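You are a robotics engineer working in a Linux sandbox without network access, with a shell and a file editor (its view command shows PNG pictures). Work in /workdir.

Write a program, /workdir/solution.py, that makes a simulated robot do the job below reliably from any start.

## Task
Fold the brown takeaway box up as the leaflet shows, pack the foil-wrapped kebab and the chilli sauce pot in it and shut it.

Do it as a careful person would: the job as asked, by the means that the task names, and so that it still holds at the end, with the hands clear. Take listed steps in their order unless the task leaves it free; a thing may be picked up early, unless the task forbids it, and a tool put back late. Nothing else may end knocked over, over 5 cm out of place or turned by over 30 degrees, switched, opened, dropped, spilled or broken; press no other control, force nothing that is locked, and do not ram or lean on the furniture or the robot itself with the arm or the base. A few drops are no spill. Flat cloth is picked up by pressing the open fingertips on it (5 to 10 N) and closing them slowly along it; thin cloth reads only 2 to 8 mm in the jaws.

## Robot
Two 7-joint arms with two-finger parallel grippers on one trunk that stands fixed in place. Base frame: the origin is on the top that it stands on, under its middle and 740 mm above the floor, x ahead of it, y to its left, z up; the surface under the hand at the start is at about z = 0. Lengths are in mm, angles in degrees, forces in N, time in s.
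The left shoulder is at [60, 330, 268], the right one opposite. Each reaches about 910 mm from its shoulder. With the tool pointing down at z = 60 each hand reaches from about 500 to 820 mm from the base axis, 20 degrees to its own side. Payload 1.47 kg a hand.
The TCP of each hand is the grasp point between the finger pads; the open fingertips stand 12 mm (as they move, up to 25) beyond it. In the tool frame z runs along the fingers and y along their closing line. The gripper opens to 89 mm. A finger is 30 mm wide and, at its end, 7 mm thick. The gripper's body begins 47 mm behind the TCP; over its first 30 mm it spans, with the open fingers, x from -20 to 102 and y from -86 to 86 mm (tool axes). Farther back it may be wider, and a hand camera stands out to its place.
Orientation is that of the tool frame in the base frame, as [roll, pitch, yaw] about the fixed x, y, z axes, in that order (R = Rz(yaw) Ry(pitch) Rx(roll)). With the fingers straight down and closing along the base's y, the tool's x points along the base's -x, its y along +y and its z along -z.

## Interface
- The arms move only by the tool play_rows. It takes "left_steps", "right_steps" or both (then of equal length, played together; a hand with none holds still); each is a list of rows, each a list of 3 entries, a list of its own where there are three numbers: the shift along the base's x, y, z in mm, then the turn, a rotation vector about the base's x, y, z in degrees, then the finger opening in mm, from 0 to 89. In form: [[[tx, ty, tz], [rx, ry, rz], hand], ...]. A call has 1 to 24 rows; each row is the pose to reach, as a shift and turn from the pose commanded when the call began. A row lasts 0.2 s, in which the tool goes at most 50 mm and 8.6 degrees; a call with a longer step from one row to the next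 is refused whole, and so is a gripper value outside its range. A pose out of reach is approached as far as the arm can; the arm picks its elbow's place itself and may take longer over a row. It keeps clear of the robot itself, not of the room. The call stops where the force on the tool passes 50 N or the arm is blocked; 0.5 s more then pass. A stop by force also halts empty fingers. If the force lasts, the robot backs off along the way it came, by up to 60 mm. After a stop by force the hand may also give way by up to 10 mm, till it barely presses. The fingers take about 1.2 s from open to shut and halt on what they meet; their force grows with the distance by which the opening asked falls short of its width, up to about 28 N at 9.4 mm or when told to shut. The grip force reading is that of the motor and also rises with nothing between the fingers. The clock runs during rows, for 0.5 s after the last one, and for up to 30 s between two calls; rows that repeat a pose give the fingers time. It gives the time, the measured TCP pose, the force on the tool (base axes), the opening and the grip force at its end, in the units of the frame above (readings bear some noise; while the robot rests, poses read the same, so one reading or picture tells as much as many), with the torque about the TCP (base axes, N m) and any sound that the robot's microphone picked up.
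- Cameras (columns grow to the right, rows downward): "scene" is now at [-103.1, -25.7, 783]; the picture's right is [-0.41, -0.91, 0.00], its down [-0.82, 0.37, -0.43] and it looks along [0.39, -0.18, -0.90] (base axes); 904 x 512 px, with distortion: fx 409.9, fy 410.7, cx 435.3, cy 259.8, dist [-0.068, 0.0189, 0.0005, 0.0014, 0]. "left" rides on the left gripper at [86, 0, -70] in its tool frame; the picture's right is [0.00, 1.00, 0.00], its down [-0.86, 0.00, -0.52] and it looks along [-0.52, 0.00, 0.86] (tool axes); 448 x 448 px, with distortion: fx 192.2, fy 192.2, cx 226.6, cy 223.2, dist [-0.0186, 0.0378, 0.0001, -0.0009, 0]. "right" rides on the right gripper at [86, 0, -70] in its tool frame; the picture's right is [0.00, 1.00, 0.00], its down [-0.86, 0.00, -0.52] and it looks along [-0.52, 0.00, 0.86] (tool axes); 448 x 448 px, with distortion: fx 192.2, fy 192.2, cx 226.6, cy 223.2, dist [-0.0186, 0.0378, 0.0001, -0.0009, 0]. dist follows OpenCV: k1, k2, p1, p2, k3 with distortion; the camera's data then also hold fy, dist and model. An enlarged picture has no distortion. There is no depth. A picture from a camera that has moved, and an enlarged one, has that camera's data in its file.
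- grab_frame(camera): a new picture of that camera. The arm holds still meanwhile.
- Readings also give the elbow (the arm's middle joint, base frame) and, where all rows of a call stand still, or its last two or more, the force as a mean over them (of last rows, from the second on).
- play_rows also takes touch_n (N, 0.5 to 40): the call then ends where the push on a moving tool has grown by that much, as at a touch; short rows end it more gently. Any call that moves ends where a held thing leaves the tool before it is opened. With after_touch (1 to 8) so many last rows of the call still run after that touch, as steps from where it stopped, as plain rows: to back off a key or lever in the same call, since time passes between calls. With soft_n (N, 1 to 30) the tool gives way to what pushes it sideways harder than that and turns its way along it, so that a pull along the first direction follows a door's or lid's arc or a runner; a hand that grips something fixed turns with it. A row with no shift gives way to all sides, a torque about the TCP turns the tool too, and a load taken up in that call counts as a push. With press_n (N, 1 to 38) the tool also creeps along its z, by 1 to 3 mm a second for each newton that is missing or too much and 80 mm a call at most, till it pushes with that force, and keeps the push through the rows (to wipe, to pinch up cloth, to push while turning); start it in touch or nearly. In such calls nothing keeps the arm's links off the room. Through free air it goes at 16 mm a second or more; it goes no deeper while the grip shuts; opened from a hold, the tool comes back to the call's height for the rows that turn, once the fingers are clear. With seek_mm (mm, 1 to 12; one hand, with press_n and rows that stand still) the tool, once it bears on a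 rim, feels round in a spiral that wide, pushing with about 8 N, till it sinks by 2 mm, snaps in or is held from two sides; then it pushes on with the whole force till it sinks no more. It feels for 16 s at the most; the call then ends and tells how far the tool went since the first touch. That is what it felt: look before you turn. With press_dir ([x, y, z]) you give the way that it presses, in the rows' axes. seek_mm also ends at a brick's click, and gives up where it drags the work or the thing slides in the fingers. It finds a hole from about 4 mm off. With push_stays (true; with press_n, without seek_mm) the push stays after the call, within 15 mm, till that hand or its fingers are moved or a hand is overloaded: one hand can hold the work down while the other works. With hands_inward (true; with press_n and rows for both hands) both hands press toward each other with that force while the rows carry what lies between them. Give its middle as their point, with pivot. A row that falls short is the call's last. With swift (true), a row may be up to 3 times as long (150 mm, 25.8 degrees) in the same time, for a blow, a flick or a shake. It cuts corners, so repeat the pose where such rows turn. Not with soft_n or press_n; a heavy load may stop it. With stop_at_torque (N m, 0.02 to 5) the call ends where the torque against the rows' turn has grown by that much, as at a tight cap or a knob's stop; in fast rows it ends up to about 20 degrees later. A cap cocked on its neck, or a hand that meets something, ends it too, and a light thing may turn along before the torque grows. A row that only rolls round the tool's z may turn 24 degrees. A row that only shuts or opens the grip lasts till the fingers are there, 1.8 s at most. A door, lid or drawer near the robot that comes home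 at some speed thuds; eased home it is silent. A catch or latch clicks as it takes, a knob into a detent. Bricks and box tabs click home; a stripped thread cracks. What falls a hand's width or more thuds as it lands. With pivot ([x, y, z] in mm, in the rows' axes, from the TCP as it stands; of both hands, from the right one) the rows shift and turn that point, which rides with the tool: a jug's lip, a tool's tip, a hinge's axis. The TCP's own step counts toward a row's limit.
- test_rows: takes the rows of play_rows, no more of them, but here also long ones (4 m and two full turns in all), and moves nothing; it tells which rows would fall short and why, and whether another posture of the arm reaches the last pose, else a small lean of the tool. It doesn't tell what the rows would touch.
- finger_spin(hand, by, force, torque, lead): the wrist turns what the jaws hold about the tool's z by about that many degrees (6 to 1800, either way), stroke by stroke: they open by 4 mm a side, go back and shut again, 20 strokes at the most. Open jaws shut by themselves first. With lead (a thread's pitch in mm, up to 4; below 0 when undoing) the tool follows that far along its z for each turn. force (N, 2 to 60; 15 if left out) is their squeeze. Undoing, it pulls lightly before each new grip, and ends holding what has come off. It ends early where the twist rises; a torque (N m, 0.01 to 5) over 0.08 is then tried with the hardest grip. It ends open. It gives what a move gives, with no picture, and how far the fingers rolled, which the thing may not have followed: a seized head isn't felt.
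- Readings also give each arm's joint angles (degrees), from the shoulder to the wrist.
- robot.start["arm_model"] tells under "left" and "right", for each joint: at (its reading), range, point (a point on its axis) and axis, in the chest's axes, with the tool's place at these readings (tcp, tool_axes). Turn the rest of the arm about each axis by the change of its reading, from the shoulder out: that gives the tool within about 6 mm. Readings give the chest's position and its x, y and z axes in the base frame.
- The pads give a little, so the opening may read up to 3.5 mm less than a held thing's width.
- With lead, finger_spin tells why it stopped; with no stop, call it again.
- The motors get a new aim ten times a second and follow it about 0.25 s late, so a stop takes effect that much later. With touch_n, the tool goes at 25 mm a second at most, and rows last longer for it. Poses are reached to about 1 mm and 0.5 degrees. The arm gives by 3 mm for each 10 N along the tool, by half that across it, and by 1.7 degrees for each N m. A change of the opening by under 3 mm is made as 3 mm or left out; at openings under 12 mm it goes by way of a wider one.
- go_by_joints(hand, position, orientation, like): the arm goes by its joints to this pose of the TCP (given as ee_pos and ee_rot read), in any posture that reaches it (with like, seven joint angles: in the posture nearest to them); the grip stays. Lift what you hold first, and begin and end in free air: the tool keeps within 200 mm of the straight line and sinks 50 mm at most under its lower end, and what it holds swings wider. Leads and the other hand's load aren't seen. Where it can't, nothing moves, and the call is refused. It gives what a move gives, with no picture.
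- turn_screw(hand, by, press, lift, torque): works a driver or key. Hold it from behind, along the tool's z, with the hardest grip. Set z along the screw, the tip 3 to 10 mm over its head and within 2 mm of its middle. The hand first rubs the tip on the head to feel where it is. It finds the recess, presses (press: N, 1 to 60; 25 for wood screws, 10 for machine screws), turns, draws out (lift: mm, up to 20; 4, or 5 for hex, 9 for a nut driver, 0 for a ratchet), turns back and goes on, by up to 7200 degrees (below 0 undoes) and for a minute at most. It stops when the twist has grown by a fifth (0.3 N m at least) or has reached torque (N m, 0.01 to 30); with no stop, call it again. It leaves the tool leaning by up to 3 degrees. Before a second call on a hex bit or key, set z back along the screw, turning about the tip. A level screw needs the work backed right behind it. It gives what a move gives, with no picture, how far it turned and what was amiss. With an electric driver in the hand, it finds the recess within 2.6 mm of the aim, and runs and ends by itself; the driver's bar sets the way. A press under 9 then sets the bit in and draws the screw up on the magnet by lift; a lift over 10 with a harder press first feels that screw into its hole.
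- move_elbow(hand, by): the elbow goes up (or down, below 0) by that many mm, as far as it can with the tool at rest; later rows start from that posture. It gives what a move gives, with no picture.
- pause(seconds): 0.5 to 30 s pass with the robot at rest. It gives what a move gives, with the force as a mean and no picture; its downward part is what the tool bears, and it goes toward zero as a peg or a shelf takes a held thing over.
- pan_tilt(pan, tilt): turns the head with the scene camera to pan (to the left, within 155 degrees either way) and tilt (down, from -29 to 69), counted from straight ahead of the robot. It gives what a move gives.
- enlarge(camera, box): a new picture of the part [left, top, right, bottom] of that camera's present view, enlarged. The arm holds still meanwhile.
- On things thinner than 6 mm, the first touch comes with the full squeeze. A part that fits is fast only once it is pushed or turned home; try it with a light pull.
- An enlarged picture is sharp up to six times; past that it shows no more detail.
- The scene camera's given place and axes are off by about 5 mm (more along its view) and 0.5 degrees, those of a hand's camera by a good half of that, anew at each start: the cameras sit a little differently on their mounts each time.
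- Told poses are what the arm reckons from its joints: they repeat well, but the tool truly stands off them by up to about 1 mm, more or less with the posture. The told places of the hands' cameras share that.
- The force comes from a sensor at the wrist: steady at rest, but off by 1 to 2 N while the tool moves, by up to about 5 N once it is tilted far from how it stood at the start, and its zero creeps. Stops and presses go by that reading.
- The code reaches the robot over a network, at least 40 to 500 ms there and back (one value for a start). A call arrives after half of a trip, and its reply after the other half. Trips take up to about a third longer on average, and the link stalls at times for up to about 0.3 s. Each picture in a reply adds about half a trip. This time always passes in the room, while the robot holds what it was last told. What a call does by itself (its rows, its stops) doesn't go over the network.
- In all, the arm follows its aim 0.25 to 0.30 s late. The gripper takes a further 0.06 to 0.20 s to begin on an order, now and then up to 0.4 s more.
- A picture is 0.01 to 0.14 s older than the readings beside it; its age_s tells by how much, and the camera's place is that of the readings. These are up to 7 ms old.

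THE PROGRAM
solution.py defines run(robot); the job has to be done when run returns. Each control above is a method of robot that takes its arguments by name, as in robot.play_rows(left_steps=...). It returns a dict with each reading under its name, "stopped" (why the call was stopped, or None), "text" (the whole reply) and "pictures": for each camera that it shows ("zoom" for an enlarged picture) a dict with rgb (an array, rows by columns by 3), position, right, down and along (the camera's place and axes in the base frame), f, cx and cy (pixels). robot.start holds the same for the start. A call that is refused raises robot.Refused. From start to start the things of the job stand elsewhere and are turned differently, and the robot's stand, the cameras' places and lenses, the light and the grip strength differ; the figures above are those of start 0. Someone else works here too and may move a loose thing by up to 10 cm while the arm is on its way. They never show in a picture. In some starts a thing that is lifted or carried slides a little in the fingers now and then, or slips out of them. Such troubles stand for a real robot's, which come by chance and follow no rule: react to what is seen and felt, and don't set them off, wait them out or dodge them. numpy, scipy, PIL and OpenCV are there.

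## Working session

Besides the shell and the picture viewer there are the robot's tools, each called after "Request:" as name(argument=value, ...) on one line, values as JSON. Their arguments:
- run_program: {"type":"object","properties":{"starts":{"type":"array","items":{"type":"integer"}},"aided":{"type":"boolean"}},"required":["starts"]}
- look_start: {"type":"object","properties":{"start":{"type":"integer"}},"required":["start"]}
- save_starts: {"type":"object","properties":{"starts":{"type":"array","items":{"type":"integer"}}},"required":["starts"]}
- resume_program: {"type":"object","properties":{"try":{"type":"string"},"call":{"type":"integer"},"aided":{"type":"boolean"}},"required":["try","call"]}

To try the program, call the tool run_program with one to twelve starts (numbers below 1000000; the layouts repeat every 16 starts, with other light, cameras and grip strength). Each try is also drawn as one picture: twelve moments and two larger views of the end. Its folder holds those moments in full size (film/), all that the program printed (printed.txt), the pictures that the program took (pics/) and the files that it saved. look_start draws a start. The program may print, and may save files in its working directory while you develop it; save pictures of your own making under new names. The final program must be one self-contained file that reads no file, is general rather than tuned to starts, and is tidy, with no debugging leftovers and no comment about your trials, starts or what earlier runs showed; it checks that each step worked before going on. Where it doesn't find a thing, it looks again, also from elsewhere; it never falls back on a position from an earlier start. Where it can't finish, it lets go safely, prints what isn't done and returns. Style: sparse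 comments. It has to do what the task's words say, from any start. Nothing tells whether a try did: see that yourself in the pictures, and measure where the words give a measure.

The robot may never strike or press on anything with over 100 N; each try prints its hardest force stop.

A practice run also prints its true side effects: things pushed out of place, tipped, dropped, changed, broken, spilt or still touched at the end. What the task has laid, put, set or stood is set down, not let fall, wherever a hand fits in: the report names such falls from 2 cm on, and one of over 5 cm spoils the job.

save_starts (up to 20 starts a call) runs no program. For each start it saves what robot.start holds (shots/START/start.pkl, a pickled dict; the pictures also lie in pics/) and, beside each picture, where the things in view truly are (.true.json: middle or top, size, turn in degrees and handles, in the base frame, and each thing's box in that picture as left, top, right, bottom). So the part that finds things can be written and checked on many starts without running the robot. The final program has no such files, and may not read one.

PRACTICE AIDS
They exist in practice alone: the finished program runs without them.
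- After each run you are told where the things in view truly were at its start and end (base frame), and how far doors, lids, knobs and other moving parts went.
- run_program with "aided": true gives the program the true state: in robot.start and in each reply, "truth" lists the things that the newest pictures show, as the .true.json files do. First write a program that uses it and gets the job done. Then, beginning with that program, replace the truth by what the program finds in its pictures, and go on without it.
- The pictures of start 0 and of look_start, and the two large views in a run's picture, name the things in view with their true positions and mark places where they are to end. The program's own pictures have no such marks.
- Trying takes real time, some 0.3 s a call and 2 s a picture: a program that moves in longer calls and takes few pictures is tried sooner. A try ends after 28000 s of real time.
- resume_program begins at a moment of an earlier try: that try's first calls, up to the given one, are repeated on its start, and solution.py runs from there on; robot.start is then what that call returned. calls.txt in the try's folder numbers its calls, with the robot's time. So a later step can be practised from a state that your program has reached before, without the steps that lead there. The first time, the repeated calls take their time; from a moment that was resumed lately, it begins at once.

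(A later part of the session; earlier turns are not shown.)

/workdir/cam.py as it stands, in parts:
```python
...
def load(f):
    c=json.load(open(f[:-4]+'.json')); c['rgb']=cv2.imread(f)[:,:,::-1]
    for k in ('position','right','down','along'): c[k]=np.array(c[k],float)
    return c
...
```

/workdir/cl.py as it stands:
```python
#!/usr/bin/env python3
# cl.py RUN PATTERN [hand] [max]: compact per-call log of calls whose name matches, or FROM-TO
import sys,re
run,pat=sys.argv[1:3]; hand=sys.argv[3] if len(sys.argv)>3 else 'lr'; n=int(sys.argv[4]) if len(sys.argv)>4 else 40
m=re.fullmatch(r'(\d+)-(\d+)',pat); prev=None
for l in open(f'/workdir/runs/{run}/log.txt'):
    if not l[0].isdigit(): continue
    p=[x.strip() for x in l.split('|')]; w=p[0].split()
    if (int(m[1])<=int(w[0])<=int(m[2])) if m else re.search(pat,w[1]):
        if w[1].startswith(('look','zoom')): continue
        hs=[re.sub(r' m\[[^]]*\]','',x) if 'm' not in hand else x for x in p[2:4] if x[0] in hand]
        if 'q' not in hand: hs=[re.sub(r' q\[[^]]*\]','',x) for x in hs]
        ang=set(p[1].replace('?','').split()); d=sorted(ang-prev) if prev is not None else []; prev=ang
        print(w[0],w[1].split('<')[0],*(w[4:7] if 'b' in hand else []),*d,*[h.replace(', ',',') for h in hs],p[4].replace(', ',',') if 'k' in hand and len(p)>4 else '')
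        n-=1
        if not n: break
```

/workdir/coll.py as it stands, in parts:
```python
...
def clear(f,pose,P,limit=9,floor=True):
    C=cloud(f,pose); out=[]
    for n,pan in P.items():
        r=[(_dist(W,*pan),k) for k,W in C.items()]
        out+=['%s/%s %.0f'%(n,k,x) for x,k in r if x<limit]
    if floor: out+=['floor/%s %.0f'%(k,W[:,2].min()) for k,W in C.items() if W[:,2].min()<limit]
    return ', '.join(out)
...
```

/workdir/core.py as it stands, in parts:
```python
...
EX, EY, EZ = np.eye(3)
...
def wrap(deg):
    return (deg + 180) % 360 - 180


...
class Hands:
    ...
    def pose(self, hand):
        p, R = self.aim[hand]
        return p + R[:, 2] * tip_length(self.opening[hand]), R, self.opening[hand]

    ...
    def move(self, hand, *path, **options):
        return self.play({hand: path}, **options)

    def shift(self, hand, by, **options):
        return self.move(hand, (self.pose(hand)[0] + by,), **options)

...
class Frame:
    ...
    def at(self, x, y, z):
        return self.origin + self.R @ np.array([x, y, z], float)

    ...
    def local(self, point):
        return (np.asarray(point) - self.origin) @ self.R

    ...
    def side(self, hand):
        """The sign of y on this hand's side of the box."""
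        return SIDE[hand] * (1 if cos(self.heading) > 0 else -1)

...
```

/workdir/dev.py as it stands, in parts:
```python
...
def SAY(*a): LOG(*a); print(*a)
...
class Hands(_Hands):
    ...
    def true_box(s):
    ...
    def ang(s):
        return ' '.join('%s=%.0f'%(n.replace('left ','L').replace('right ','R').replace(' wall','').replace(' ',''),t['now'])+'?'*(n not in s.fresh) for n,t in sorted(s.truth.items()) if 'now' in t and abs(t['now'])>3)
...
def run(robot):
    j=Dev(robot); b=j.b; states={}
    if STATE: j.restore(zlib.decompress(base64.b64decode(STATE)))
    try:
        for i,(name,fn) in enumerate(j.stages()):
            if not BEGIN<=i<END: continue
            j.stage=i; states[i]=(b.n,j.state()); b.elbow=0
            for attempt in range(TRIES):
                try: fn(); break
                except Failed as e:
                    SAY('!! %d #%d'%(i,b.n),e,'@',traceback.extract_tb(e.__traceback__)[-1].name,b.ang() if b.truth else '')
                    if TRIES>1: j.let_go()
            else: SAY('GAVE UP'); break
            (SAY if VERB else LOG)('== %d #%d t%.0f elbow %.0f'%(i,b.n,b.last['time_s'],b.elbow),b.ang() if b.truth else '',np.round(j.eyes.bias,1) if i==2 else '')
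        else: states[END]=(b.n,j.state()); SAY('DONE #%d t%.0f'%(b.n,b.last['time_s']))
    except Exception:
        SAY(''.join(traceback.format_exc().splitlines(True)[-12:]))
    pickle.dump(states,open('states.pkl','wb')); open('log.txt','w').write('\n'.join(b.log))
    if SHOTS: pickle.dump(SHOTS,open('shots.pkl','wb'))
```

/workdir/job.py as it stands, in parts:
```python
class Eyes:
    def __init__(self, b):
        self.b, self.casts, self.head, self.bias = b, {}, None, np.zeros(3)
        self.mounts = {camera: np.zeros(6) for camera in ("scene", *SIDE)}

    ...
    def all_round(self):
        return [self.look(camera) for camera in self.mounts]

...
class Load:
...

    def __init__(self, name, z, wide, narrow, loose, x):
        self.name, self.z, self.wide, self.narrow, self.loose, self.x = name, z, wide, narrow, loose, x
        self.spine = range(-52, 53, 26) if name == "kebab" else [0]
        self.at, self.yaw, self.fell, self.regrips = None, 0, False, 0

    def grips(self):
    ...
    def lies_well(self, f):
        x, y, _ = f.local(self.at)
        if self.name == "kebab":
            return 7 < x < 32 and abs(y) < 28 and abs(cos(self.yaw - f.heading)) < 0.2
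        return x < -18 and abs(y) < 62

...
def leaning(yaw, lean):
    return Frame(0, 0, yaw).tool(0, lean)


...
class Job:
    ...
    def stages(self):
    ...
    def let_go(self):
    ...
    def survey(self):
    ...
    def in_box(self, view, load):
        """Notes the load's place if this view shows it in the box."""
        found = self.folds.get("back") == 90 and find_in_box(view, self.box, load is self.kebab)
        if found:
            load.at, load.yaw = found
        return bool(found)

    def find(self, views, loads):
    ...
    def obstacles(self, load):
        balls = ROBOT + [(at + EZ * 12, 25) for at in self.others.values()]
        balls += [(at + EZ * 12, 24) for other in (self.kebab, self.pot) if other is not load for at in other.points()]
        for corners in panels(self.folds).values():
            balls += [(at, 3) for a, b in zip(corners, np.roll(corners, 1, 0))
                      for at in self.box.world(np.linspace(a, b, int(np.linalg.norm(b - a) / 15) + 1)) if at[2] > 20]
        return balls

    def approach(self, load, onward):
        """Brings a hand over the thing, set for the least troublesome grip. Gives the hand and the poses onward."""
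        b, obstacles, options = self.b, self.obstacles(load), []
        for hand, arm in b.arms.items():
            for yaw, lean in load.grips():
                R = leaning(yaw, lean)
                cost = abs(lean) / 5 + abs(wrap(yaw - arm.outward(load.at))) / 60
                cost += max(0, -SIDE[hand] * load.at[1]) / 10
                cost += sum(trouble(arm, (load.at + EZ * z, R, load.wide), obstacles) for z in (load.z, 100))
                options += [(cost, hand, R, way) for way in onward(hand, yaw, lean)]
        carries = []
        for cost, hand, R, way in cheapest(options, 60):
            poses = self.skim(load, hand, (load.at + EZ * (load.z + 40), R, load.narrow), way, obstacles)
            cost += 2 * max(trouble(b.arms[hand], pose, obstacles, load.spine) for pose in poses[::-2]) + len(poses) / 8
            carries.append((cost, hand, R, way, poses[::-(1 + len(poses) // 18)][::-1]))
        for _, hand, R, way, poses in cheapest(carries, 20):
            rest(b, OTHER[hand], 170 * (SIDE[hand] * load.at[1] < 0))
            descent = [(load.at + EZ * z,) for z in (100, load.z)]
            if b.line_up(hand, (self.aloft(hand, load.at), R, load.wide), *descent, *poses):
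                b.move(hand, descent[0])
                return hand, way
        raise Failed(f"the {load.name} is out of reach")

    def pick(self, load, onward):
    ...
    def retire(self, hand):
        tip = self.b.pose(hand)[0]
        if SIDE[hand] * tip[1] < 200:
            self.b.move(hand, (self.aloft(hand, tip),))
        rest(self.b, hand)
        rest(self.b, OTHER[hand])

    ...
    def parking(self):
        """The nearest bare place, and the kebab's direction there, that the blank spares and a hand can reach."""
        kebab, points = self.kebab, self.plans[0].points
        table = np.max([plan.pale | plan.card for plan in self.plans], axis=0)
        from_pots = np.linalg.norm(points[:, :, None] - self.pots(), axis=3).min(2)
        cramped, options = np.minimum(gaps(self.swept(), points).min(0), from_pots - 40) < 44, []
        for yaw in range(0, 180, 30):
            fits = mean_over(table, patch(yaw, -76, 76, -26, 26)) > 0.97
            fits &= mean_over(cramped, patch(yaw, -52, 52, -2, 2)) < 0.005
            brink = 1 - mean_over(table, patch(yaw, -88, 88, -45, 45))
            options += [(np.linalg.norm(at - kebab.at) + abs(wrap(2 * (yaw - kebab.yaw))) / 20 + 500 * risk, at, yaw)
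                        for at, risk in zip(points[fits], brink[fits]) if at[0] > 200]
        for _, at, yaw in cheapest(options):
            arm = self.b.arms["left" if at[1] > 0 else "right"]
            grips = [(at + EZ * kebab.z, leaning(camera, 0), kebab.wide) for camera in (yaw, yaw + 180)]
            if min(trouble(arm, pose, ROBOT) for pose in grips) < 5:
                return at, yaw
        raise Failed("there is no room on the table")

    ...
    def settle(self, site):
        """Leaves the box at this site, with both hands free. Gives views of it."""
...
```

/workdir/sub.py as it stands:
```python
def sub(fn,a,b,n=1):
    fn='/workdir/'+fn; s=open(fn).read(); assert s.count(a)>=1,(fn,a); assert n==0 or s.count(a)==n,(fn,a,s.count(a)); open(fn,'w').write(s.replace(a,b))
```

```bash
cd /workdir && cat >> dev.py <<'E'
def go(j,first,last):
    b=j.b
    for i,(name,fn) in enumerate(j.stages()):
        if not first<=i<last: continue
        j.stage=i
        for attempt in range(3):
            try: fn(); break
            except Failed as e:
                SAY('!! %d #%d'%(i,b.n),e,'@',traceback.extract_tb(e.__traceback__)[-1].name,b.ang()); j.let_go()
        else: SAY('GAVE UP'); return False
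        SAY('== %d #%d t%.0f'%(i,b.n,b.last['time_s']),where(j))
    return True
def where(j):
    f=j.b.true_box(); return 'box %.0f %.0f %.0f '%(*f.origin[:2],f.heading)+' '.join('%s%s y%.0f t%s'%(n[0],np.round(f.local(t['centre'])).astype(int).tolist(),wrap(t['yaw']-f.heading),t['tilt']) for n,t in j.b.truth.items() if n.startswith(('foil','chilli')))
def put(j,load,spot,axis,high=95,drop=0):
    """sets a load down at a spot (or drops it there), and makes the job forget it"""
    b=j.b; spot=np.array([*spot[:2],0.])
    def onward(hand,yaw,lean):
        a,e=load.at+EZ*high,spot+EZ*high
        return [[(a,leaning(yaw,lean)),(e,R),(spot+EZ*(load.z+drop+2),R)] for R in(leaning(axis,lean),leaning(axis+180,lean))]
    hand,way=j.pick(load,onward); b.move(hand,*way); b.move(hand,(None,None,load.loose),(None,),(None,)); b.shift(hand,EZ*max(0,110-b.pose(hand)[0][2])); j.retire(hand)
    j.find(j.eyes.all_round(),[load]); SAY('put #%d'%b.n,where(j))
E
cat > tmp/x.py <<'E'
j.stage=0; j.survey(); j.stage=1; f=j.box; k=j.kebab
fk=find_kebab
def logged(v,e):
    r=fk(v,e); SC.append('%s%.2f'%(v.camera[0],r[0])); return r
globals()['find_kebab']=logged; globals()['SC']=[]
for spot,axis in ((f.at(0,-10,0),f.heading+20),(f.at(0,-225,0),f.heading+10),(np.array([355,-300,0]),90)):
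    try: put(j,k,spot,axis,60)
    except Failed as e:
        SAY(e,where(j)); t=b.truth['foil-wrapped kebab']; j.let_go(); k.at=np.array([*t['centre'][:2],0]); k.yaw=t['yaw']
    SAY(SC); SC.clear()
go(j,1,2); SAY(SC)
E
./mk.py run=069_start17 begin=1 exp=tmp/x.py at=13 watch=l
```

```text
resume at call 13
```

Request:
resume_program(try="069_start17", call=13, aided=true)

```text
start 17: the program ran to its end; ended at 208 s after 113 calls; force stops 0; side effects: tk box front is still touched; picture: runs/079_start17/film.png
truly, at the start (base frame, mm): brown takeaway box middle [207.0, 136.0, 1.0], turned 91.0 degrees; foil-wrapped kebab middle [280.0, -190.0, 15.0], turned 116.0 degrees; brown takeaway box inside top [203.0, 136.0, 2.0], turned 91.0 degrees; chilli sauce pot middle [213.0, 473.0, 14.0], turned -95.0 degrees; pickle pot middle [85.0, 490.0, 14.0], turned 90.0 degrees; brown takeaway box left front ear middle [302.0, 12.0, 1.0], turned to -0.0 degrees (shut 90.0, open 0.0); brown takeaway box front wall middle [300.0, 139.0, 1.0], turned to 0.0 degrees (shut 90.0, open 0.0); garlic sauce pot middle [285.0, 490.0, 14.0], turned 90.0 degrees; brown takeaway box left outer wall middle [210.0, 6.0, 1.0], turned to 0.0 degrees (shut 90.0, open 0.0); brown takeaway box left wall top middle [211.0, -27.0, 1.0], turned to 0.0 degrees (shut 90.0, open 0.0); brown takeaway box left inner wall middle [212.0, -59.0, 1.0], turned to 0.0 degrees (shut 90.0, open 0.0)
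truly, at the end (base frame, mm): brown takeaway box middle [207.0, 138.0, 3.0], turned 92.0 degrees; foil-wrapped kebab middle [310.0, -345.0, 15.0], turned 120.0 degrees; brown takeaway box inside top [203.0, 138.0, 4.0], turned 92.0 degrees; chilli sauce pot middle [213.0, 473.0, 14.0], turned -95.0 degrees; brown takeaway box front wall middle [281.0, 140.0, 32.0], turned to 68.1 degrees (shut 90.0, open 0.0); brown takeaway box right front ear middle [277.0, 267.0, 31.0], turned to -0.0 degrees (shut 90.0, open 0.0); brown takeaway box right outer wall middle [203.0, 269.0, 3.0], turned to 0.1 degrees (shut 90.0, open 0.0); brown takeaway box left front ear middle [284.0, 13.0, 31.0], turned to 0.0 degrees (shut 90.0, open 0.0); brown takeaway box right wall top middle [202.0, 301.0, 3.0], turned to -0.0 degrees (shut 90.0, open 0.0); brown takeaway box back wall middle [113.0, 136.0, 1.0], turned to 1.4 degrees (shut 90.0, open 0.0); brown takeaway box right inner wall middle [202.0, 333.0, 3.0], turned to -0.0 degrees (shut 90.0, open 0.0); brown takeaway box left outer wall middle [210.0, 7.0, 3.0], turned to 0.1 degrees (shut 90.0, open 0.0); brown takeaway box right back ear middle [111.0, 262.0, 1.0], turned to 0.0 degrees (shut 90.0, open 0.0); brown takeaway box left wall top middle [211.0, -25.0, 3.0], turned to -0.0 degrees (shut 90.0, open 0.0); brown takeaway box left back ear middle [118.0, 9.0, 1.0], turned to 0.1 degrees (shut 90.0, open 0.0); brown takeaway box left inner wall middle [212.0, -57.0, 3.0], turned to -0.0 degrees (shut 90.0, open 0.0)
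truly, parts that move: brown takeaway box left front ear turns from 90 (shut) to 0 (open) degrees: -0 at the start, -0 to -0 on the way, 0 at the end; brown takeaway box front wall turns from 90 (shut) to 0 (open) degrees: 0 at the start, 0 to 68.3 on the way, 68.1 at the end; brown takeaway box left outer wall turns from 90 (shut) to 0 (open) degrees: 0 at the start, 0 to 0.1 on the way, 0.1 at the end; brown takeaway box left wall top turns from 90 (shut) to 0 (open) degrees: 0 at the start, 0 to 0 on the way, -0 at the end; brown takeaway box left inner wall turns from 90 (shut) to 0 (open) degrees: 0 at the start, 0 to 0 on the way, -0 at the end; brown takeaway box right front ear turns from 90 (shut) to 0 (open) degrees: -0 at the start, -0 to -0 on the way, -0 at the end; brown takeaway box right inner wall turns from 90 (shut) to 0 (open) degrees: 0 at the start, 0 to 0 on the way, -0 at the end; brown takeaway box right wall top turns from 90 (shut) to 0 (open) degrees: 0 at the start, 0 to 0 on the way, -0 at the end
put #41 box 207 136 1 f[-4, -12, 17] y21 t0 c[15, 336, 14] y-96 t0
['r1.12', 's0.64', 'l0.70', 'r0.43']
put #58 box 207 136 2 f[-6, -227, 17] y10 t5 c[15, 337, 14] y-96 t0
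['l0.64', 's0.82', 'l0.74', 'r1.10']
put #74 box 207 136 2 f[138, -438, 15] y88 t0 c[15, 337, 14] y-96 t0
['r1.02', 's1.06', 'l0.38', 'r1.15']
 #84 spot kebab [-1.  10.5] 0
 #97 spot kebab [-7.5 10. ] 2
== 1 #125 t208 box 207 138 2 f[89, -486, 15] y118 t0 c[16, 335, 14] y-97 t0
['s1.06', 's0.98', 'l0.38', 'r1.14', 'r0.95', 's0.97', 's1.18', 'l0.37', 'r1.17']
```

```bash
cd /workdir; cat > tmp/x.py <<'E'
k=j.kebab; j.stage=9; j.settle(j.home)
fk=find_kebab
def logged(v,e):
    r=fk(v,e); SC.append('%s%.2f'%(v.camera[0],r[0])); return r
globals()['find_kebab']=logged; globals()['SC']=[]
t=j.box.side('right')
for name,loc,axis,drop in (('side',(15,t*152),0,0),('front',(112,t*20),90,0),('askew',(10,0),60,0),('rim',(22,t*85),90,62)):
    f=j.box; SAY('---',name); k.regrips=0; k.fell=False
    try: put(j,k,f.at(*loc,0),f.heading+axis,100,drop)
    except Failed as e: SAY('put failed',e,where(j)); j.let_go()
    k.fell=drop>0
    ok=go(j,9,10); SAY(SC); SC.clear()
    if not ok: break
E
./mk.py run=069_start17 begin=9 exp=tmp/x.py watch=l > tmp/o.txt; cat tmp/o.txt; n=$(awk '{print $4}' tmp/o.txt); ./mk.py run=069_start17 begin=9 exp=tmp/x.py at=$n watch=l
```

```text
resume at call 205
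resume at call 205
```

Request:
resume_program(try="069_start17", call=205, aided=true)

```text
start 17: the program ran to its end; ended at 1031 s after 457 calls; force stops 0; side effects: none; picture: runs/080_start17/film.png
truly, at the start (base frame, mm): brown takeaway box middle [207.0, 136.0, 1.0], turned 91.0 degrees; foil-wrapped kebab middle [280.0, -190.0, 15.0], turned 116.0 degrees; brown takeaway box inside top [203.0, 136.0, 2.0], turned 91.0 degrees; chilli sauce pot middle [213.0, 473.0, 14.0], turned -95.0 degrees; pickle pot middle [85.0, 490.0, 14.0], turned 90.0 degrees; brown takeaway box left front ear middle [302.0, 12.0, 1.0], turned to -0.0 degrees (shut 90.0, open 0.0); brown takeaway box front wall middle [300.0, 139.0, 1.0], turned to 0.0 degrees (shut 90.0, open 0.0); garlic sauce pot middle [285.0, 490.0, 14.0], turned 90.0 degrees; brown takeaway box left outer wall middle [210.0, 6.0, 1.0], turned to 0.0 degrees (shut 90.0, open 0.0); brown takeaway box left wall top middle [211.0, -27.0, 1.0], turned to 0.0 degrees (shut 90.0, open 0.0); brown takeaway box left inner wall middle [212.0, -59.0, 1.0], turned to 0.0 degrees (shut 90.0, open 0.0)
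truly, at the end (base frame, mm): brown takeaway box middle [294.0, 0.0, 1.0], turned -92.0 degrees; foil-wrapped kebab middle [276.0, 2.0, 17.0], turned -92.0 degrees; brown takeaway box inside top [298.0, 0.0, 2.0], turned -92.0 degrees; chilli sauce pot middle [213.0, 473.0, 14.0], turned -95.0 degrees; brown takeaway box right lid wing middle [355.0, -118.0, 126.0], turned to 0.1 degrees (shut 90.0, open 0.0); brown takeaway box left lid wing middle [362.0, 113.0, 126.0], turned to 1.3 degrees (shut 90.0, open 0.0); garlic sauce pot middle [285.0, 490.0, 14.0], turned 90.0 degrees; brown takeaway box tuck flap middle [360.0, -2.0, 213.0], turned to 0.7 degrees (shut 90.0, open 0.0); brown takeaway box left wall top middle [297.0, 99.0, 61.0], turned to 88.8 degrees (shut 90.0, open 0.0); brown takeaway box right wall top middle [290.0, -99.0, 61.0], turned to 87.6 degrees (shut 90.0, open 0.0); brown takeaway box left outer wall middle [297.0, 101.0, 31.0], turned to 89.6 degrees (shut 90.0, open 0.0); brown takeaway box right outer wall middle [290.0, -101.0, 31.0], turned to 89.6 degrees (shut 90.0, open 0.0); brown takeaway box left inner wall middle [297.0, 96.0, 32.0], turned to 90.5 degrees (shut 90.0, open 0.0); brown takeaway box right inner wall middle [290.0, -96.0, 32.0], turned to 91.7 degrees (shut 90.0, open 0.0); brown takeaway box lid middle [359.0, -2.0, 123.0], turned to -0.8 degrees (shut 90.0, open 0.0); pickle pot middle [85.0, 490.0, 14.0], turned 90.0 degrees
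truly, parts that move: brown takeaway box left front ear turns from 90 (shut) to 0 (open) degrees: -0 at the start, -21.1 to 153 on the way, 89.6 at the end; brown takeaway box front wall turns from 90 (shut) to 0 (open) degrees: 0 at the start, -0.1 to 149.6 on the way, 90.2 at the end; brown takeaway box left outer wall turns from 90 (shut) to 0 (open) degrees: 0 at the start, 0 to 90.4 on the way, 89.6 at the end; brown takeaway box left wall top turns from 90 (shut) to 0 (open) degrees: 0 at the start, 0 to 103.3 on the way, 88.8 at the end; brown takeaway box left inner wall turns from 90 (shut) to 0 (open) degrees: 0 at the start, 0 to 104.5 on the way, 90.5 at the end; brown takeaway box right front ear turns from 90 (shut) to 0 (open) degrees: -0 at the start, -21.1 to 152.9 on the way, 89.6 at the end; brown takeaway box right inner wall turns from 90 (shut) to 0 (open) degrees: 0 at the start, 0 to 103.7 on the way, 91.7 at the end; brown takeaway box right wall top turns from 90 (shut) to 0 (open) degrees: 0 at the start, -0.2 to 103.3 on the way, 87.6 at the end
--- side
put #232 box 300 3 -180 f[20, 152, 15] y-180 t0 c[87, -470, 14] y85 t0
== 9 #275 t596 box 300 55 -180 f[18, 0, 17] y90 t0 c[85, -418, 14] y85 t0
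['r1.08', 's0.95', 'l0.37', 'r1.20', 'r1.00']
--- front
put failed the kebab could not be picked up box 293 46 -181 f[18, 0, 17] y91 t0 c[84, -426, 14] y86 t0
== 9 #361 t692 box 301 4 -180 f[18, 1, 17] y90 t0 c[85, -469, 14] y85 t0
[]
--- askew
put failed the kebab could not be picked up box 293 -3 -181 f[18, 0, 17] y90 t0 c[89, -474, 14] y86 t0
== 9 #438 t780 box 293 -3 -181 f[18, 0, 17] y90 t0 c[89, -474, 14] y86 t0
[]
--- rim
put failed the kebab could not be picked up box 290 -9 -179 f[17, -1, 17] y90 t0 c[67, -483, 14] y84 t0
!! 9 #572 the kebab could not be picked up @ pick back=90? front=90? Lbackear=90? Lfrontear=90? Linner=91 Louter=90 Lwalltop=89 Rbackear=90? Rfrontear=90? Rinner=92 Router=90 Rwalltop=88
!! 9 #658 the kebab could not be picked up @ pick back=90? front=90? Lbackear=90? Lfrontear=90? Linner=90 Louter=90 Lwalltop=89 Rbackear=90? Rfrontear=90? Rinner=92 Router=90 Rwalltop=88
== 9 #661 t1030 box 294 0 -182 f[18, -1, 17] y90 t0 c[97, -470, 14] y87 t0
[]
```

```bash
cd /workdir; ./cl.py 080_start17 276-300 lrb 26; grep -n "inbox\|spot" runs/080_start17/log.txt | sed -n 4,14p | cut -c1-120
```

```text
276 grip 299.6 54.9 -179.8 l [-61,-289,300] f[0.1,-0.1,0.0] w70.0 r [-59,400,300] f[0.1,-0.3,-0.3] w48.0 
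277 swing 299.6 55.0 -179.8 l [21,4,300] f[-0.1,-0.1,0.0] w70.0 r [-59,400,300] f[0.1,-0.0,-0.3] w48.0 
278 line_up 299.6 55.0 -179.8 l [21,4,300] f[-0.1,-0.1,0.0] w70.0 r [-59,400,300] f[0.1,-0.0,-0.3] w48.0 
279 approach 299.6 55.0 -179.8 l [21,4,100] f[-0.1,-0.1,0.1] w70.0 r [-59,400,300] f[0.0,0.0,-0.4] w48.0 
280 pick 299.6 55.0 -179.8 l [21,4,100] f[-0.0,-0.1,0.0] w70.0 r [-59,400,300] f[0.1,-0.0,-0.2] w48.0 
282 close_on 299.2 54.8 -180.0 l [20,3,42] f[-0.0,-1.2,1.7] w70.0 r [-61,399,300] f[-0.0,-0.1,-0.3] w48.0 
283 close_on 299.4 53.2 -179.8 l [20,1,42] f[-0.2,-0.4,0.6] w70.0 r [-59,398,300] f[-0.0,-0.1,-0.3] w48.0 
284 close_on 298.8 53.2 -180.0 l [21,2,99] f[0.0,0.0,-0.1] w70.0 r [-61,398,300] f[0.1,-0.1,-0.3] w48.0 
285 retire 298.8 53.2 -180.0 l [20,2,300] f[0.1,-0.6,-0.4] w70.0 r [-61,398,300] f[0.2,0.1,-0.3] w48.0 
286 swing 298.9 53.3 -180.0 l [-60,-292,300] f[0.1,0.0,0.3] w70.0 r [-62,398,300] f[0.2,0.0,-0.2] w48.0 
290 swing 298.8 53.2 -180.0 l [20,3,299] f[-0.0,-0.2,0.2] w70.0 r [-61,398,300] f[-0.0,-0.2,-0.4] w48.0 
291 line_up 298.8 53.2 -180.0 l [20,3,299] f[-0.0,-0.2,0.2] w70.0 r [-61,398,300] f[-0.0,-0.2,-0.4] w48.0 
292 approach 298.8 53.2 -180.0 l [21,2,100] f[0.1,-0.2,0.3] w70.0 r [-61,398,300] f[-0.0,-0.1,-0.3] w48.0 
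293 pick 298.8 53.2 -180.0 l [20,2,101] f[0.2,-0.3,0.0] w70.0 r [-61,398,300] f[0.1,-0.2,-0.2] w48.0 
295 close_on 298.2 53.0 -180.0 l [20,3,43] f[-0.1,-0.7,0.6] w70.0 r [-62,398,300] f[0.2,-0.0,-0.4] w48.0 
296 close_on 298.2 52.0 -180.0 l [20,3,43] f[-0.0,-0.1,0.0] w70.0 r [-62,397,300] f[0.2,-0.1,-0.3] w48.0 
297 close_on 297.4 52.0 -180.2 l [20,3,101] f[-0.2,-0.1,0.2] w70.0 r [-64,396,300] f[0.2,-0.1,-0.1] w48.0 
298 retire 297.4 52.0 -180.2 l [20,3,301] f[0.1,-0.3,0.1] w70.0 r [-64,396,300] f[0.1,-0.1,-0.4] w48.0 
299 swing 297.4 52.1 -180.2 l [-61,-293,300] f[-0.1,-0.2,-0.1] w70.0 r [-65,396,300] f[0.1,-0.1,-0.3] w48.0 
85: #275 inbox [20.  4.] kebab [-3.2 -4.4] 1
95: #281 inbox [20.  3.] kebab [-3.1 -3.6] -3
96: #281 spot kebab [-3.1 -3.6] -3
105: #289 inbox [21.  5.] kebab [-3.7 -2.9] 1
106: #289 spot kebab [-3.7 -2.9] 1
112: #294 inbox [21.  5.] kebab [-3.8 -3.4] -3
113: #294 spot kebab [-3.8 -3.4] -3
122: #302 inbox [22.  6.] kebab [-3.3 -2.9] 0
123: #302 spot kebab [-3.3 -2.9] 0
129: #307 inbox [23.  7.] kebab [-3.6 -4.3] -2
130: #307 spot kebab [-3.6 -4.3] -2
```

```bash
cd /workdir && python3 - <<'E'
from sub import sub
sub('job.py','''    def __init__(self, name, z, wide, narrow, loose, x):
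        self.name, self.z, self.wide, self.narrow, self.loose, self.x = name, z, wide, narrow, loose, x
''','''    def __init__(self, name, z, spread, narrow, loose, x):
        self.name, self.z, self.spread, self.narrow, self.loose, self.x = name, z, spread, narrow, loose, x
''')
sub('job.py','''        self.at, self.yaw, self.fell, self.regrips = None, 0, False, 0
''','''        self.at, self.yaw, self.inside, self.fell, self.regrips = None, 0, False, False, 0

    @property
    def wide(self):
        return self.loose + 4 if self.inside else self.spread
''')
sub('job.py','''            load.at, load.yaw = found
        return bool(found)''','''            load.at, load.yaw = found
        load.inside = bool(found)
        return load.inside''')
sub('job.py',"7 < x < 32 and abs(y) < 28","7 < x < 32 and abs(y) < 22")
s=open('tmp/x.py').read().replace("('side',(15,t*152),0,0),","")
open('tmp/x.py','w').write(s)
E
./mk.py run=069_start17 begin=9 exp=tmp/x.py at=205 watch=l stop=400
```

```text
resume at call 205
```

Request:
resume_program(try="069_start17", call=205, aided=true)

```text
start 17: the program ran to its end; ended at 796 s after 196 calls; force stops 0; side effects: none; picture: runs/081_start17/film.png
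truly, at the start (base frame, mm): brown takeaway box middle [207.0, 136.0, 1.0], turned 91.0 degrees; foil-wrapped kebab middle [280.0, -190.0, 15.0], turned 116.0 degrees; brown takeaway box inside top [203.0, 136.0, 2.0], turned 91.0 degrees; chilli sauce pot middle [213.0, 473.0, 14.0], turned -95.0 degrees; pickle pot middle [85.0, 490.0, 14.0], turned 90.0 degrees; brown takeaway box left front ear middle [302.0, 12.0, 1.0], turned to -0.0 degrees (shut 90.0, open 0.0); brown takeaway box front wall middle [300.0, 139.0, 1.0], turned to 0.0 degrees (shut 90.0, open 0.0); garlic sauce pot middle [285.0, 490.0, 14.0], turned 90.0 degrees; brown takeaway box left outer wall middle [210.0, 6.0, 1.0], turned to 0.0 degrees (shut 90.0, open 0.0); brown takeaway box left wall top middle [211.0, -27.0, 1.0], turned to 0.0 degrees (shut 90.0, open 0.0); brown takeaway box left inner wall middle [212.0, -59.0, 1.0], turned to 0.0 degrees (shut 90.0, open 0.0)
truly, at the end (base frame, mm): brown takeaway box middle [304.0, 5.0, 1.0], turned -90.0 degrees; foil-wrapped kebab middle [295.0, 8.0, 17.0], turned 60.0 degrees; brown takeaway box inside top [308.0, 5.0, 2.0], turned -90.0 degrees; brown takeaway box front wall middle [240.0, 5.0, 31.0], turned to 89.2 degrees (shut 90.0, open 0.0); brown takeaway box back wall middle [367.0, 5.0, 31.0], turned to 89.6 degrees (shut 90.0, open 0.0); brown takeaway box right wall top middle [304.0, -94.0, 61.0], turned to 87.7 degrees (shut 90.0, open 0.0); brown takeaway box right inner wall middle [304.0, -91.0, 32.0], turned to 91.6 degrees (shut 90.0, open 0.0); brown takeaway box lid middle [367.0, 5.0, 123.0], turned to 0.9 degrees (shut 90.0, open 0.0); brown takeaway box right front ear middle [268.0, -94.0, 30.0], turned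 to 89.6 degrees (shut 90.0, open 0.0); brown takeaway box right outer wall middle [304.0, -96.0, 31.0], turned to 89.6 degrees (shut 90.0, open 0.0); brown takeaway box left wall top middle [304.0, 104.0, 61.0], turned to 88.7 degrees (shut 90.0, open 0.0); brown takeaway box left inner wall middle [304.0, 101.0, 32.0], turned to 90.6 degrees (shut 90.0, open 0.0); brown takeaway box left front ear middle [268.0, 104.0, 30.0], turned to 89.6 degrees (shut 90.0, open 0.0); brown takeaway box left outer wall middle [304.0, 106.0, 31.0], turned to 89.6 degrees (shut 90.0, open 0.0); brown takeaway box left back ear middle [339.0, 103.0, 30.0], turned to 89.6 degrees (shut 90.0, open 0.0); brown takeaway box right lid wing middle [367.0, -110.0, 126.0], turned to 0.1 degrees (shut 90.0, open 0.0)
truly, parts that move: brown takeaway box left front ear turns from 90 (shut) to 0 (open) degrees: -0 at the start, -0 to 89.6 on the way, 89.6 at the end; brown takeaway box front wall turns from 90 (shut) to 0 (open) degrees: 0 at the start, 0 to 91.3 on the way, 89.2 at the end; brown takeaway box left outer wall turns from 90 (shut) to 0 (open) degrees: 0 at the start, 0 to 89.6 on the way, 89.6 at the end; brown takeaway box left wall top turns from 90 (shut) to 0 (open) degrees: 0 at the start, 0 to 88.7 on the way, 88.7 at the end; brown takeaway box left inner wall turns from 90 (shut) to 0 (open) degrees: 0 at the start, 0 to 90.6 on the way, 90.6 at the end; brown takeaway box back wall turns from 90 (shut) to 0 (open) degrees: 89.5 at the start, 89.5 to 89.6 on the way, 89.6 at the end; brown takeaway box lid turns from 90 (shut) to 0 (open) degrees: 1 at the start, 0.9 to 1 on the way, 0.9 at the end; brown takeaway box right front ear turns from 90 (shut) to 0 (open)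 degrees: 89.6 at the start, 89.6 to 89.6 on the way, 89.6 at the end
--- front
put #231 box 301 4 -180 f[113, 25, 15] y-90 t0 c[85, -470, 14] y85 t0
!! 9 #300 the kebab could not be picked up @ pick back=90? front=91? Lbackear=90? Lfrontear=90? Linner=91 Louter=90 Lwalltop=89 Rbackear=90? Rfrontear=90? Rinner=92 Router=90 Rwalltop=88
== 9 #347 t731 box 305 6 -180 f[18, 0, 17] y-90 t0 c[90, -467, 14] y85 t0
['r1.12', 's1.27', 'l0.80', 'r0.70', 'r1.02', 's1.27', 'l0.82', 'r0.68', 'r0.98', 's1.28', 'l0.88', 'r0.80', 'r1.05', 's1.27', 'l0.85', 'r0.73', 'r1.05', 's1.27', 'l0.86', 'r0.78', 'r1.05', 's1.27', 'l0.88', 'r0.77', 'r1.05', 's1.27', 'l0.87', 'r0.78', 'r1.12', 's1.27', 'l0.88', 'r0.77', 'r1.03']
--- askew
put #390 box 304 5 -180 f[9, -3, 17] y-120 t0 c[91, -468, 14] y85 t0
 #399 inbox [17.  4.] kebab [-8.9 -7.3] 3
 #399 spot kebab [-8.9 -7.3] 3
se(hand)[1]):
       ~~~~~~~~~~~~~^^^^^^^^^^^^^^^^^^^^^^^^^^^^^^^^^^^^^^^^^^^^^
  File "solution.py", line 1346, in close_on
    if not b.move(hand, (at,), step=4, touch_n=4):
           ~~~~~~^^^^^^^^^^^^^^^^^^^^^^^^^^^^^^^^
  File "solution.py", line 235, in move
    return self.play({hand: path}, **options)
           ~~~~~~~~~^^^^^^^^^^^^^^^^^^^^^^^^^
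  File "solution.py", line 213, in play
    reply = self.call("play_rows", **steps, **options)
  File "solution.py", line 1693, in call
    if s.n>=STOP: raise SystemError('stop')
                  ^^^^^^^^^^^^^^^^^^^^^^^^^
SystemError: stop
```

```bash
cd /workdir && python3 - <<'E'
from sub import sub
sub('job.py','''        self.at, self.yaw, self.inside, self.fell, self.regrips = None, 0, False, False, 0

    @property
    def wide(self):
        return self.loose + 4 if self.inside else self.spread
''','''        self.at, self.yaw, self.wide, self.fell, self.regrips = None, 0, spread, False, 0

    def open_for(self, obstacles):
        room = min(np.linalg.norm((at - self.at)[:2]) - radius for at, radius in obstacles if at[2] < 70)
        self.wide = np.clip(2 * (room - 24), self.loose + 4, self.spread)
''')
sub('job.py','''        load.inside = bool(found)
        return load.inside''','''        return bool(found)''')
sub('job.py','''        b, obstacles, options = self.b, self.obstacles(load), []
        for hand, arm''','''        b, obstacles, options = self.b, self.obstacles(load), []
        load.open_for(obstacles)
        for hand, arm''')
sub('job.py',"leaning(camera, 0), kebab.wide) for","leaning(camera, 0), kebab.spread) for")
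s=open('tmp/x.py').read().replace("ok=go(j,9,10); SAY(SC); SC.clear()","ok=go(j,9,10)")
open('tmp/x.py','w').write(s)
E
./mk.py run=069_start17 begin=9 exp=tmp/x.py at=205 watch=l stop=480
```

```text
resume at call 205
```

Request:
resume_program(try="069_start17", call=205, aided=true)

```text
start 17: the program ran to its end; ended at 855 s after 276 calls; force stops 0; side effects: none; picture: runs/082_start17/film.png
truly, at the start (base frame, mm): brown takeaway box middle [207.0, 136.0, 1.0], turned 91.0 degrees; foil-wrapped kebab middle [280.0, -190.0, 15.0], turned 116.0 degrees; brown takeaway box inside top [203.0, 136.0, 2.0], turned 91.0 degrees; chilli sauce pot middle [213.0, 473.0, 14.0], turned -95.0 degrees; pickle pot middle [85.0, 490.0, 14.0], turned 90.0 degrees; brown takeaway box left front ear middle [302.0, 12.0, 1.0], turned to -0.0 degrees (shut 90.0, open 0.0); brown takeaway box front wall middle [300.0, 139.0, 1.0], turned to 0.0 degrees (shut 90.0, open 0.0); garlic sauce pot middle [285.0, 490.0, 14.0], turned 90.0 degrees; brown takeaway box left outer wall middle [210.0, 6.0, 1.0], turned to 0.0 degrees (shut 90.0, open 0.0); brown takeaway box left wall top middle [211.0, -27.0, 1.0], turned to 0.0 degrees (shut 90.0, open 0.0); brown takeaway box left inner wall middle [212.0, -59.0, 1.0], turned to 0.0 degrees (shut 90.0, open 0.0)
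truly, at the end (base frame, mm): brown takeaway box middle [289.0, 7.0, 1.0], turned -90.0 degrees; foil-wrapped kebab middle [273.0, 15.0, 17.0], turned 89.0 degrees; brown takeaway box inside top [293.0, 7.0, 2.0], turned -90.0 degrees; chilli sauce pot middle [213.0, 473.0, 14.0], turned -95.0 degrees; brown takeaway box left lid wing middle [354.0, 122.0, 126.0], turned to 1.3 degrees (shut 90.0, open 0.0); brown takeaway box right lid wing middle [353.0, -108.0, 126.0], turned to 0.1 degrees (shut 90.0, open 0.0); garlic sauce pot middle [285.0, 490.0, 14.0], turned 90.0 degrees; brown takeaway box tuck flap middle [355.0, 7.0, 213.0], turned to 0.7 degrees (shut 90.0, open 0.0); brown takeaway box left wall top middle [290.0, 106.0, 61.0], turned to 88.7 degrees (shut 90.0, open 0.0); brown takeaway box right wall top middle [289.0, -92.0, 61.0], turned to 87.8 degrees (shut 90.0, open 0.0); brown takeaway box left outer wall middle [290.0, 108.0, 31.0], turned to 89.6 degrees (shut 90.0, open 0.0); brown takeaway box left inner wall middle [290.0, 103.0, 32.0], turned to 90.6 degrees (shut 90.0, open 0.0); brown takeaway box right outer wall middle [289.0, -94.0, 31.0], turned to 89.6 degrees (shut 90.0, open 0.0); brown takeaway box left front ear middle [254.0, 106.0, 30.0], turned to 89.6 degrees (shut 90.0, open 0.0); brown takeaway box lid middle [354.0, 7.0, 123.0], turned to -0.3 degrees (shut 90.0, open 0.0); brown takeaway box right inner wall middle [289.0, -89.0, 32.0], turned to 92.1 degrees (shut 90.0, open 0.0)
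truly, parts that move: brown takeaway box left front ear turns from 90 (shut) to 0 (open) degrees: -0 at the start, -0 to 89.6 on the way, 89.6 at the end; brown takeaway box front wall turns from 90 (shut) to 0 (open) degrees: 0 at the start, 0 to 90 on the way, 89 at the end; brown takeaway box left outer wall turns from 90 (shut) to 0 (open) degrees: 0 at the start, 0 to 89.6 on the way, 89.6 at the end; brown takeaway box left wall top turns from 90 (shut) to 0 (open) degrees: 0 at the start, 0 to 88.7 on the way, 88.7 at the end; brown takeaway box left inner wall turns from 90 (shut) to 0 (open) degrees: 0 at the start, 0 to 90.6 on the way, 90.6 at the end; brown takeaway box back wall turns from 90 (shut) to 0 (open) degrees: 89.5 at the start, 89.5 to 89.7 on the way, 89.7 at the end; brown takeaway box lid turns from 90 (shut) to 0 (open) degrees: 1 at the start, -0.4 to 1 on the way, -0.3 at the end; brown takeaway box right front ear turns from 90 (shut) to 0 (open) degrees: 89.6 at the start, 89.6 to 89.6 on the way, 89.6 at the end
--- front
put #231 box 300 4 -180 f[112, 25, 15] y-90 t0 c[87, -469, 14] y85 t0
== 9 #253 t568 box 300 4 -180 f[17, -1, 17] y-90 t0 c[87, -469, 14] y85 t0
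--- askew
put #270 box 300 4 -180 f[9, -2, 17] y-119 t0 c[87, -469, 14] y85 t0
 #279 inbox [17.  4.] kebab [-8.9 -6.8] 3
 #279 spot kebab [-8.9 -6.8] 3
== 9 #305 t637 box 300 4 -180 f[17, -8, 17] y-90 t0 c[87, -469, 14] y85 t0
--- rim
put failed the kebab could not be picked up box 294 6 -180 f[16, -8, 17] y-90 t0 c[81, -467, 14] y85 t0
!! 9 #439 the kebab could not be picked up @ pick back=90? front=89? Lbackear=90? Lfrontear=90 Linner=91 Louter=90 Lwalltop=89 Rbackear=90? Rfrontear=90? Rinner=92 Router=90 Rwalltop=88
le "solution.py", line 1340, in pick
    self.find(self.eyes.all_round(), [load])
              ~~~~~~~~~~~~~~~~~~~^^
  File "solution.py", line 1031, in all_round
    return [self.look(camera) for camera in self.mounts]
            ~~~~~~~~~^^^^^^^^
  File "solution.py", line 1025, in look
    view = self.view(camera, self.b.call("grab_frame", camera=camera)["pictures"][camera])
                             ~~~~~~~~~~~^^^^^^^^^^^^^^^^^^^^^^^^^^^^^
  File "solution.py", line 1693, in call
    if s.n>=STOP: raise SystemError('stop')
                  ^^^^^^^^^^^^^^^^^^^^^^^^^
SystemError: stop
```

```bash
cd /workdir && ./cl.py 082_start17 306-330 rbq 14; ./cl.py 082_start17 306-314 l 9; grep -n "inbox" runs/082_start17/log.txt | sed -n 7,12p | cut -c1-120
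```

```text
306 grip 300.0 3.7 -180.0 r [-61,348,301] f[0.2,0.4,0.1] w48.0 q[-3,-35,0,132,0,82,-3] 
307 swing 299.8 3.5 -179.9 r [-60,348,301] f[0.0,0.3,0.1] w48.0 q[-3,-35,0,132,0,82,-3] 
308 line_up 299.8 3.5 -179.9 r [-60,348,301] f[0.0,0.3,0.1] w48.0 q[-3,-35,0,132,0,82,-3] 
309 approach 299.8 3.5 -179.9 r [-60,348,301] f[0.2,0.4,-0.1] w48.0 q[-3,-35,0,132,0,82,-3] 
310 pick 299.8 3.5 -179.9 r [-60,348,301] f[0.0,0.4,0.1] w48.0 q[-3,-35,0,132,0,82,-3] 
312 close_on 299.8 3.6 -179.9 r [-60,348,301] f[0.1,0.3,-0.1] w48.0 q[-3,-35,0,132,0,82,-3] 
313 close_on 298.2 4.2 -179.5 front=89 r [-59,349,301] f[0.2,0.3,0.0] w48.0 q[-3,-35,0,132,0,82,-3] 
314 close_on 298.2 4.2 -179.5 r [-59,349,301] f[0.2,0.3,0.0] w48.0 q[-3,-35,0,132,0,83,-3] 
315 retire 298.2 4.3 -179.5 r [-59,349,301] f[0.2,0.3,0.1] w48.0 q[-3,-35,0,132,0,82,-3] 
316 swing 298.0 4.0 -179.5 r [-60,348,301] f[0.3,0.1,-0.1] w48.0 q[-3,-35,0,132,0,82,-3] 
320 swing 298.2 4.3 -179.5 r [-59,349,301] f[0.1,0.3,0.0] w48.0 q[-3,-35,0,132,0,82,-3] 
321 line_up 298.2 4.3 -179.5 r [-59,349,301] f[0.1,0.3,0.0] w48.0 q[-3,-35,0,132,0,82,-3] 
322 approach 298.2 4.3 -179.5 r [-59,349,301] f[0.2,0.3,0.0] w48.0 q[-3,-35,0,132,0,82,-3] 
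323 pick 298.2 4.3 -179.5 r [-59,349,301] f[0.2,0.4,0.0] w48.0 q[-3,-35,0,132,0,82,-3] 
306 grip l [-60,-342,300] f[-0.0,-0.2,0.2] w52.0 
307 swing l [19,-7,300] f[-0.2,-0.1,0.2] w52.0 
308 line_up l [19,-7,300] f[-0.2,-0.1,0.2] w52.0 
309 approach l [20,-6,100] f[-0.1,-0.1,0.3] w52.0 
310 pick l [20,-6,100] f[-0.1,0.2,0.2] w52.0 
312 close_on l [21,-6,42] f[0.0,0.1,0.0] w52.0 
313 close_on front=89 l [19,-4,17] f[-0.2,-0.2,0.0] w52.0 
314 close_on l [20,-5,100] f[-0.1,0.1,0.0] w52.0 
112: #292 inbox [16.  3.] kebab [-8.2 -5.5] 3
128: #305 inbox [19. -6.] kebab [-3.  -2.5] 0
137: #311 inbox [20. -5.] kebab [-3.9 -3. ] -1
147: #319 inbox [21. -6.] kebab [-3.  -2.3] 1
154: #324 inbox [22. -7.] kebab [-3.8 -1.6] -1
164: #332 inbox [22. -6.] kebab [-3.4 -2. ] 0
```

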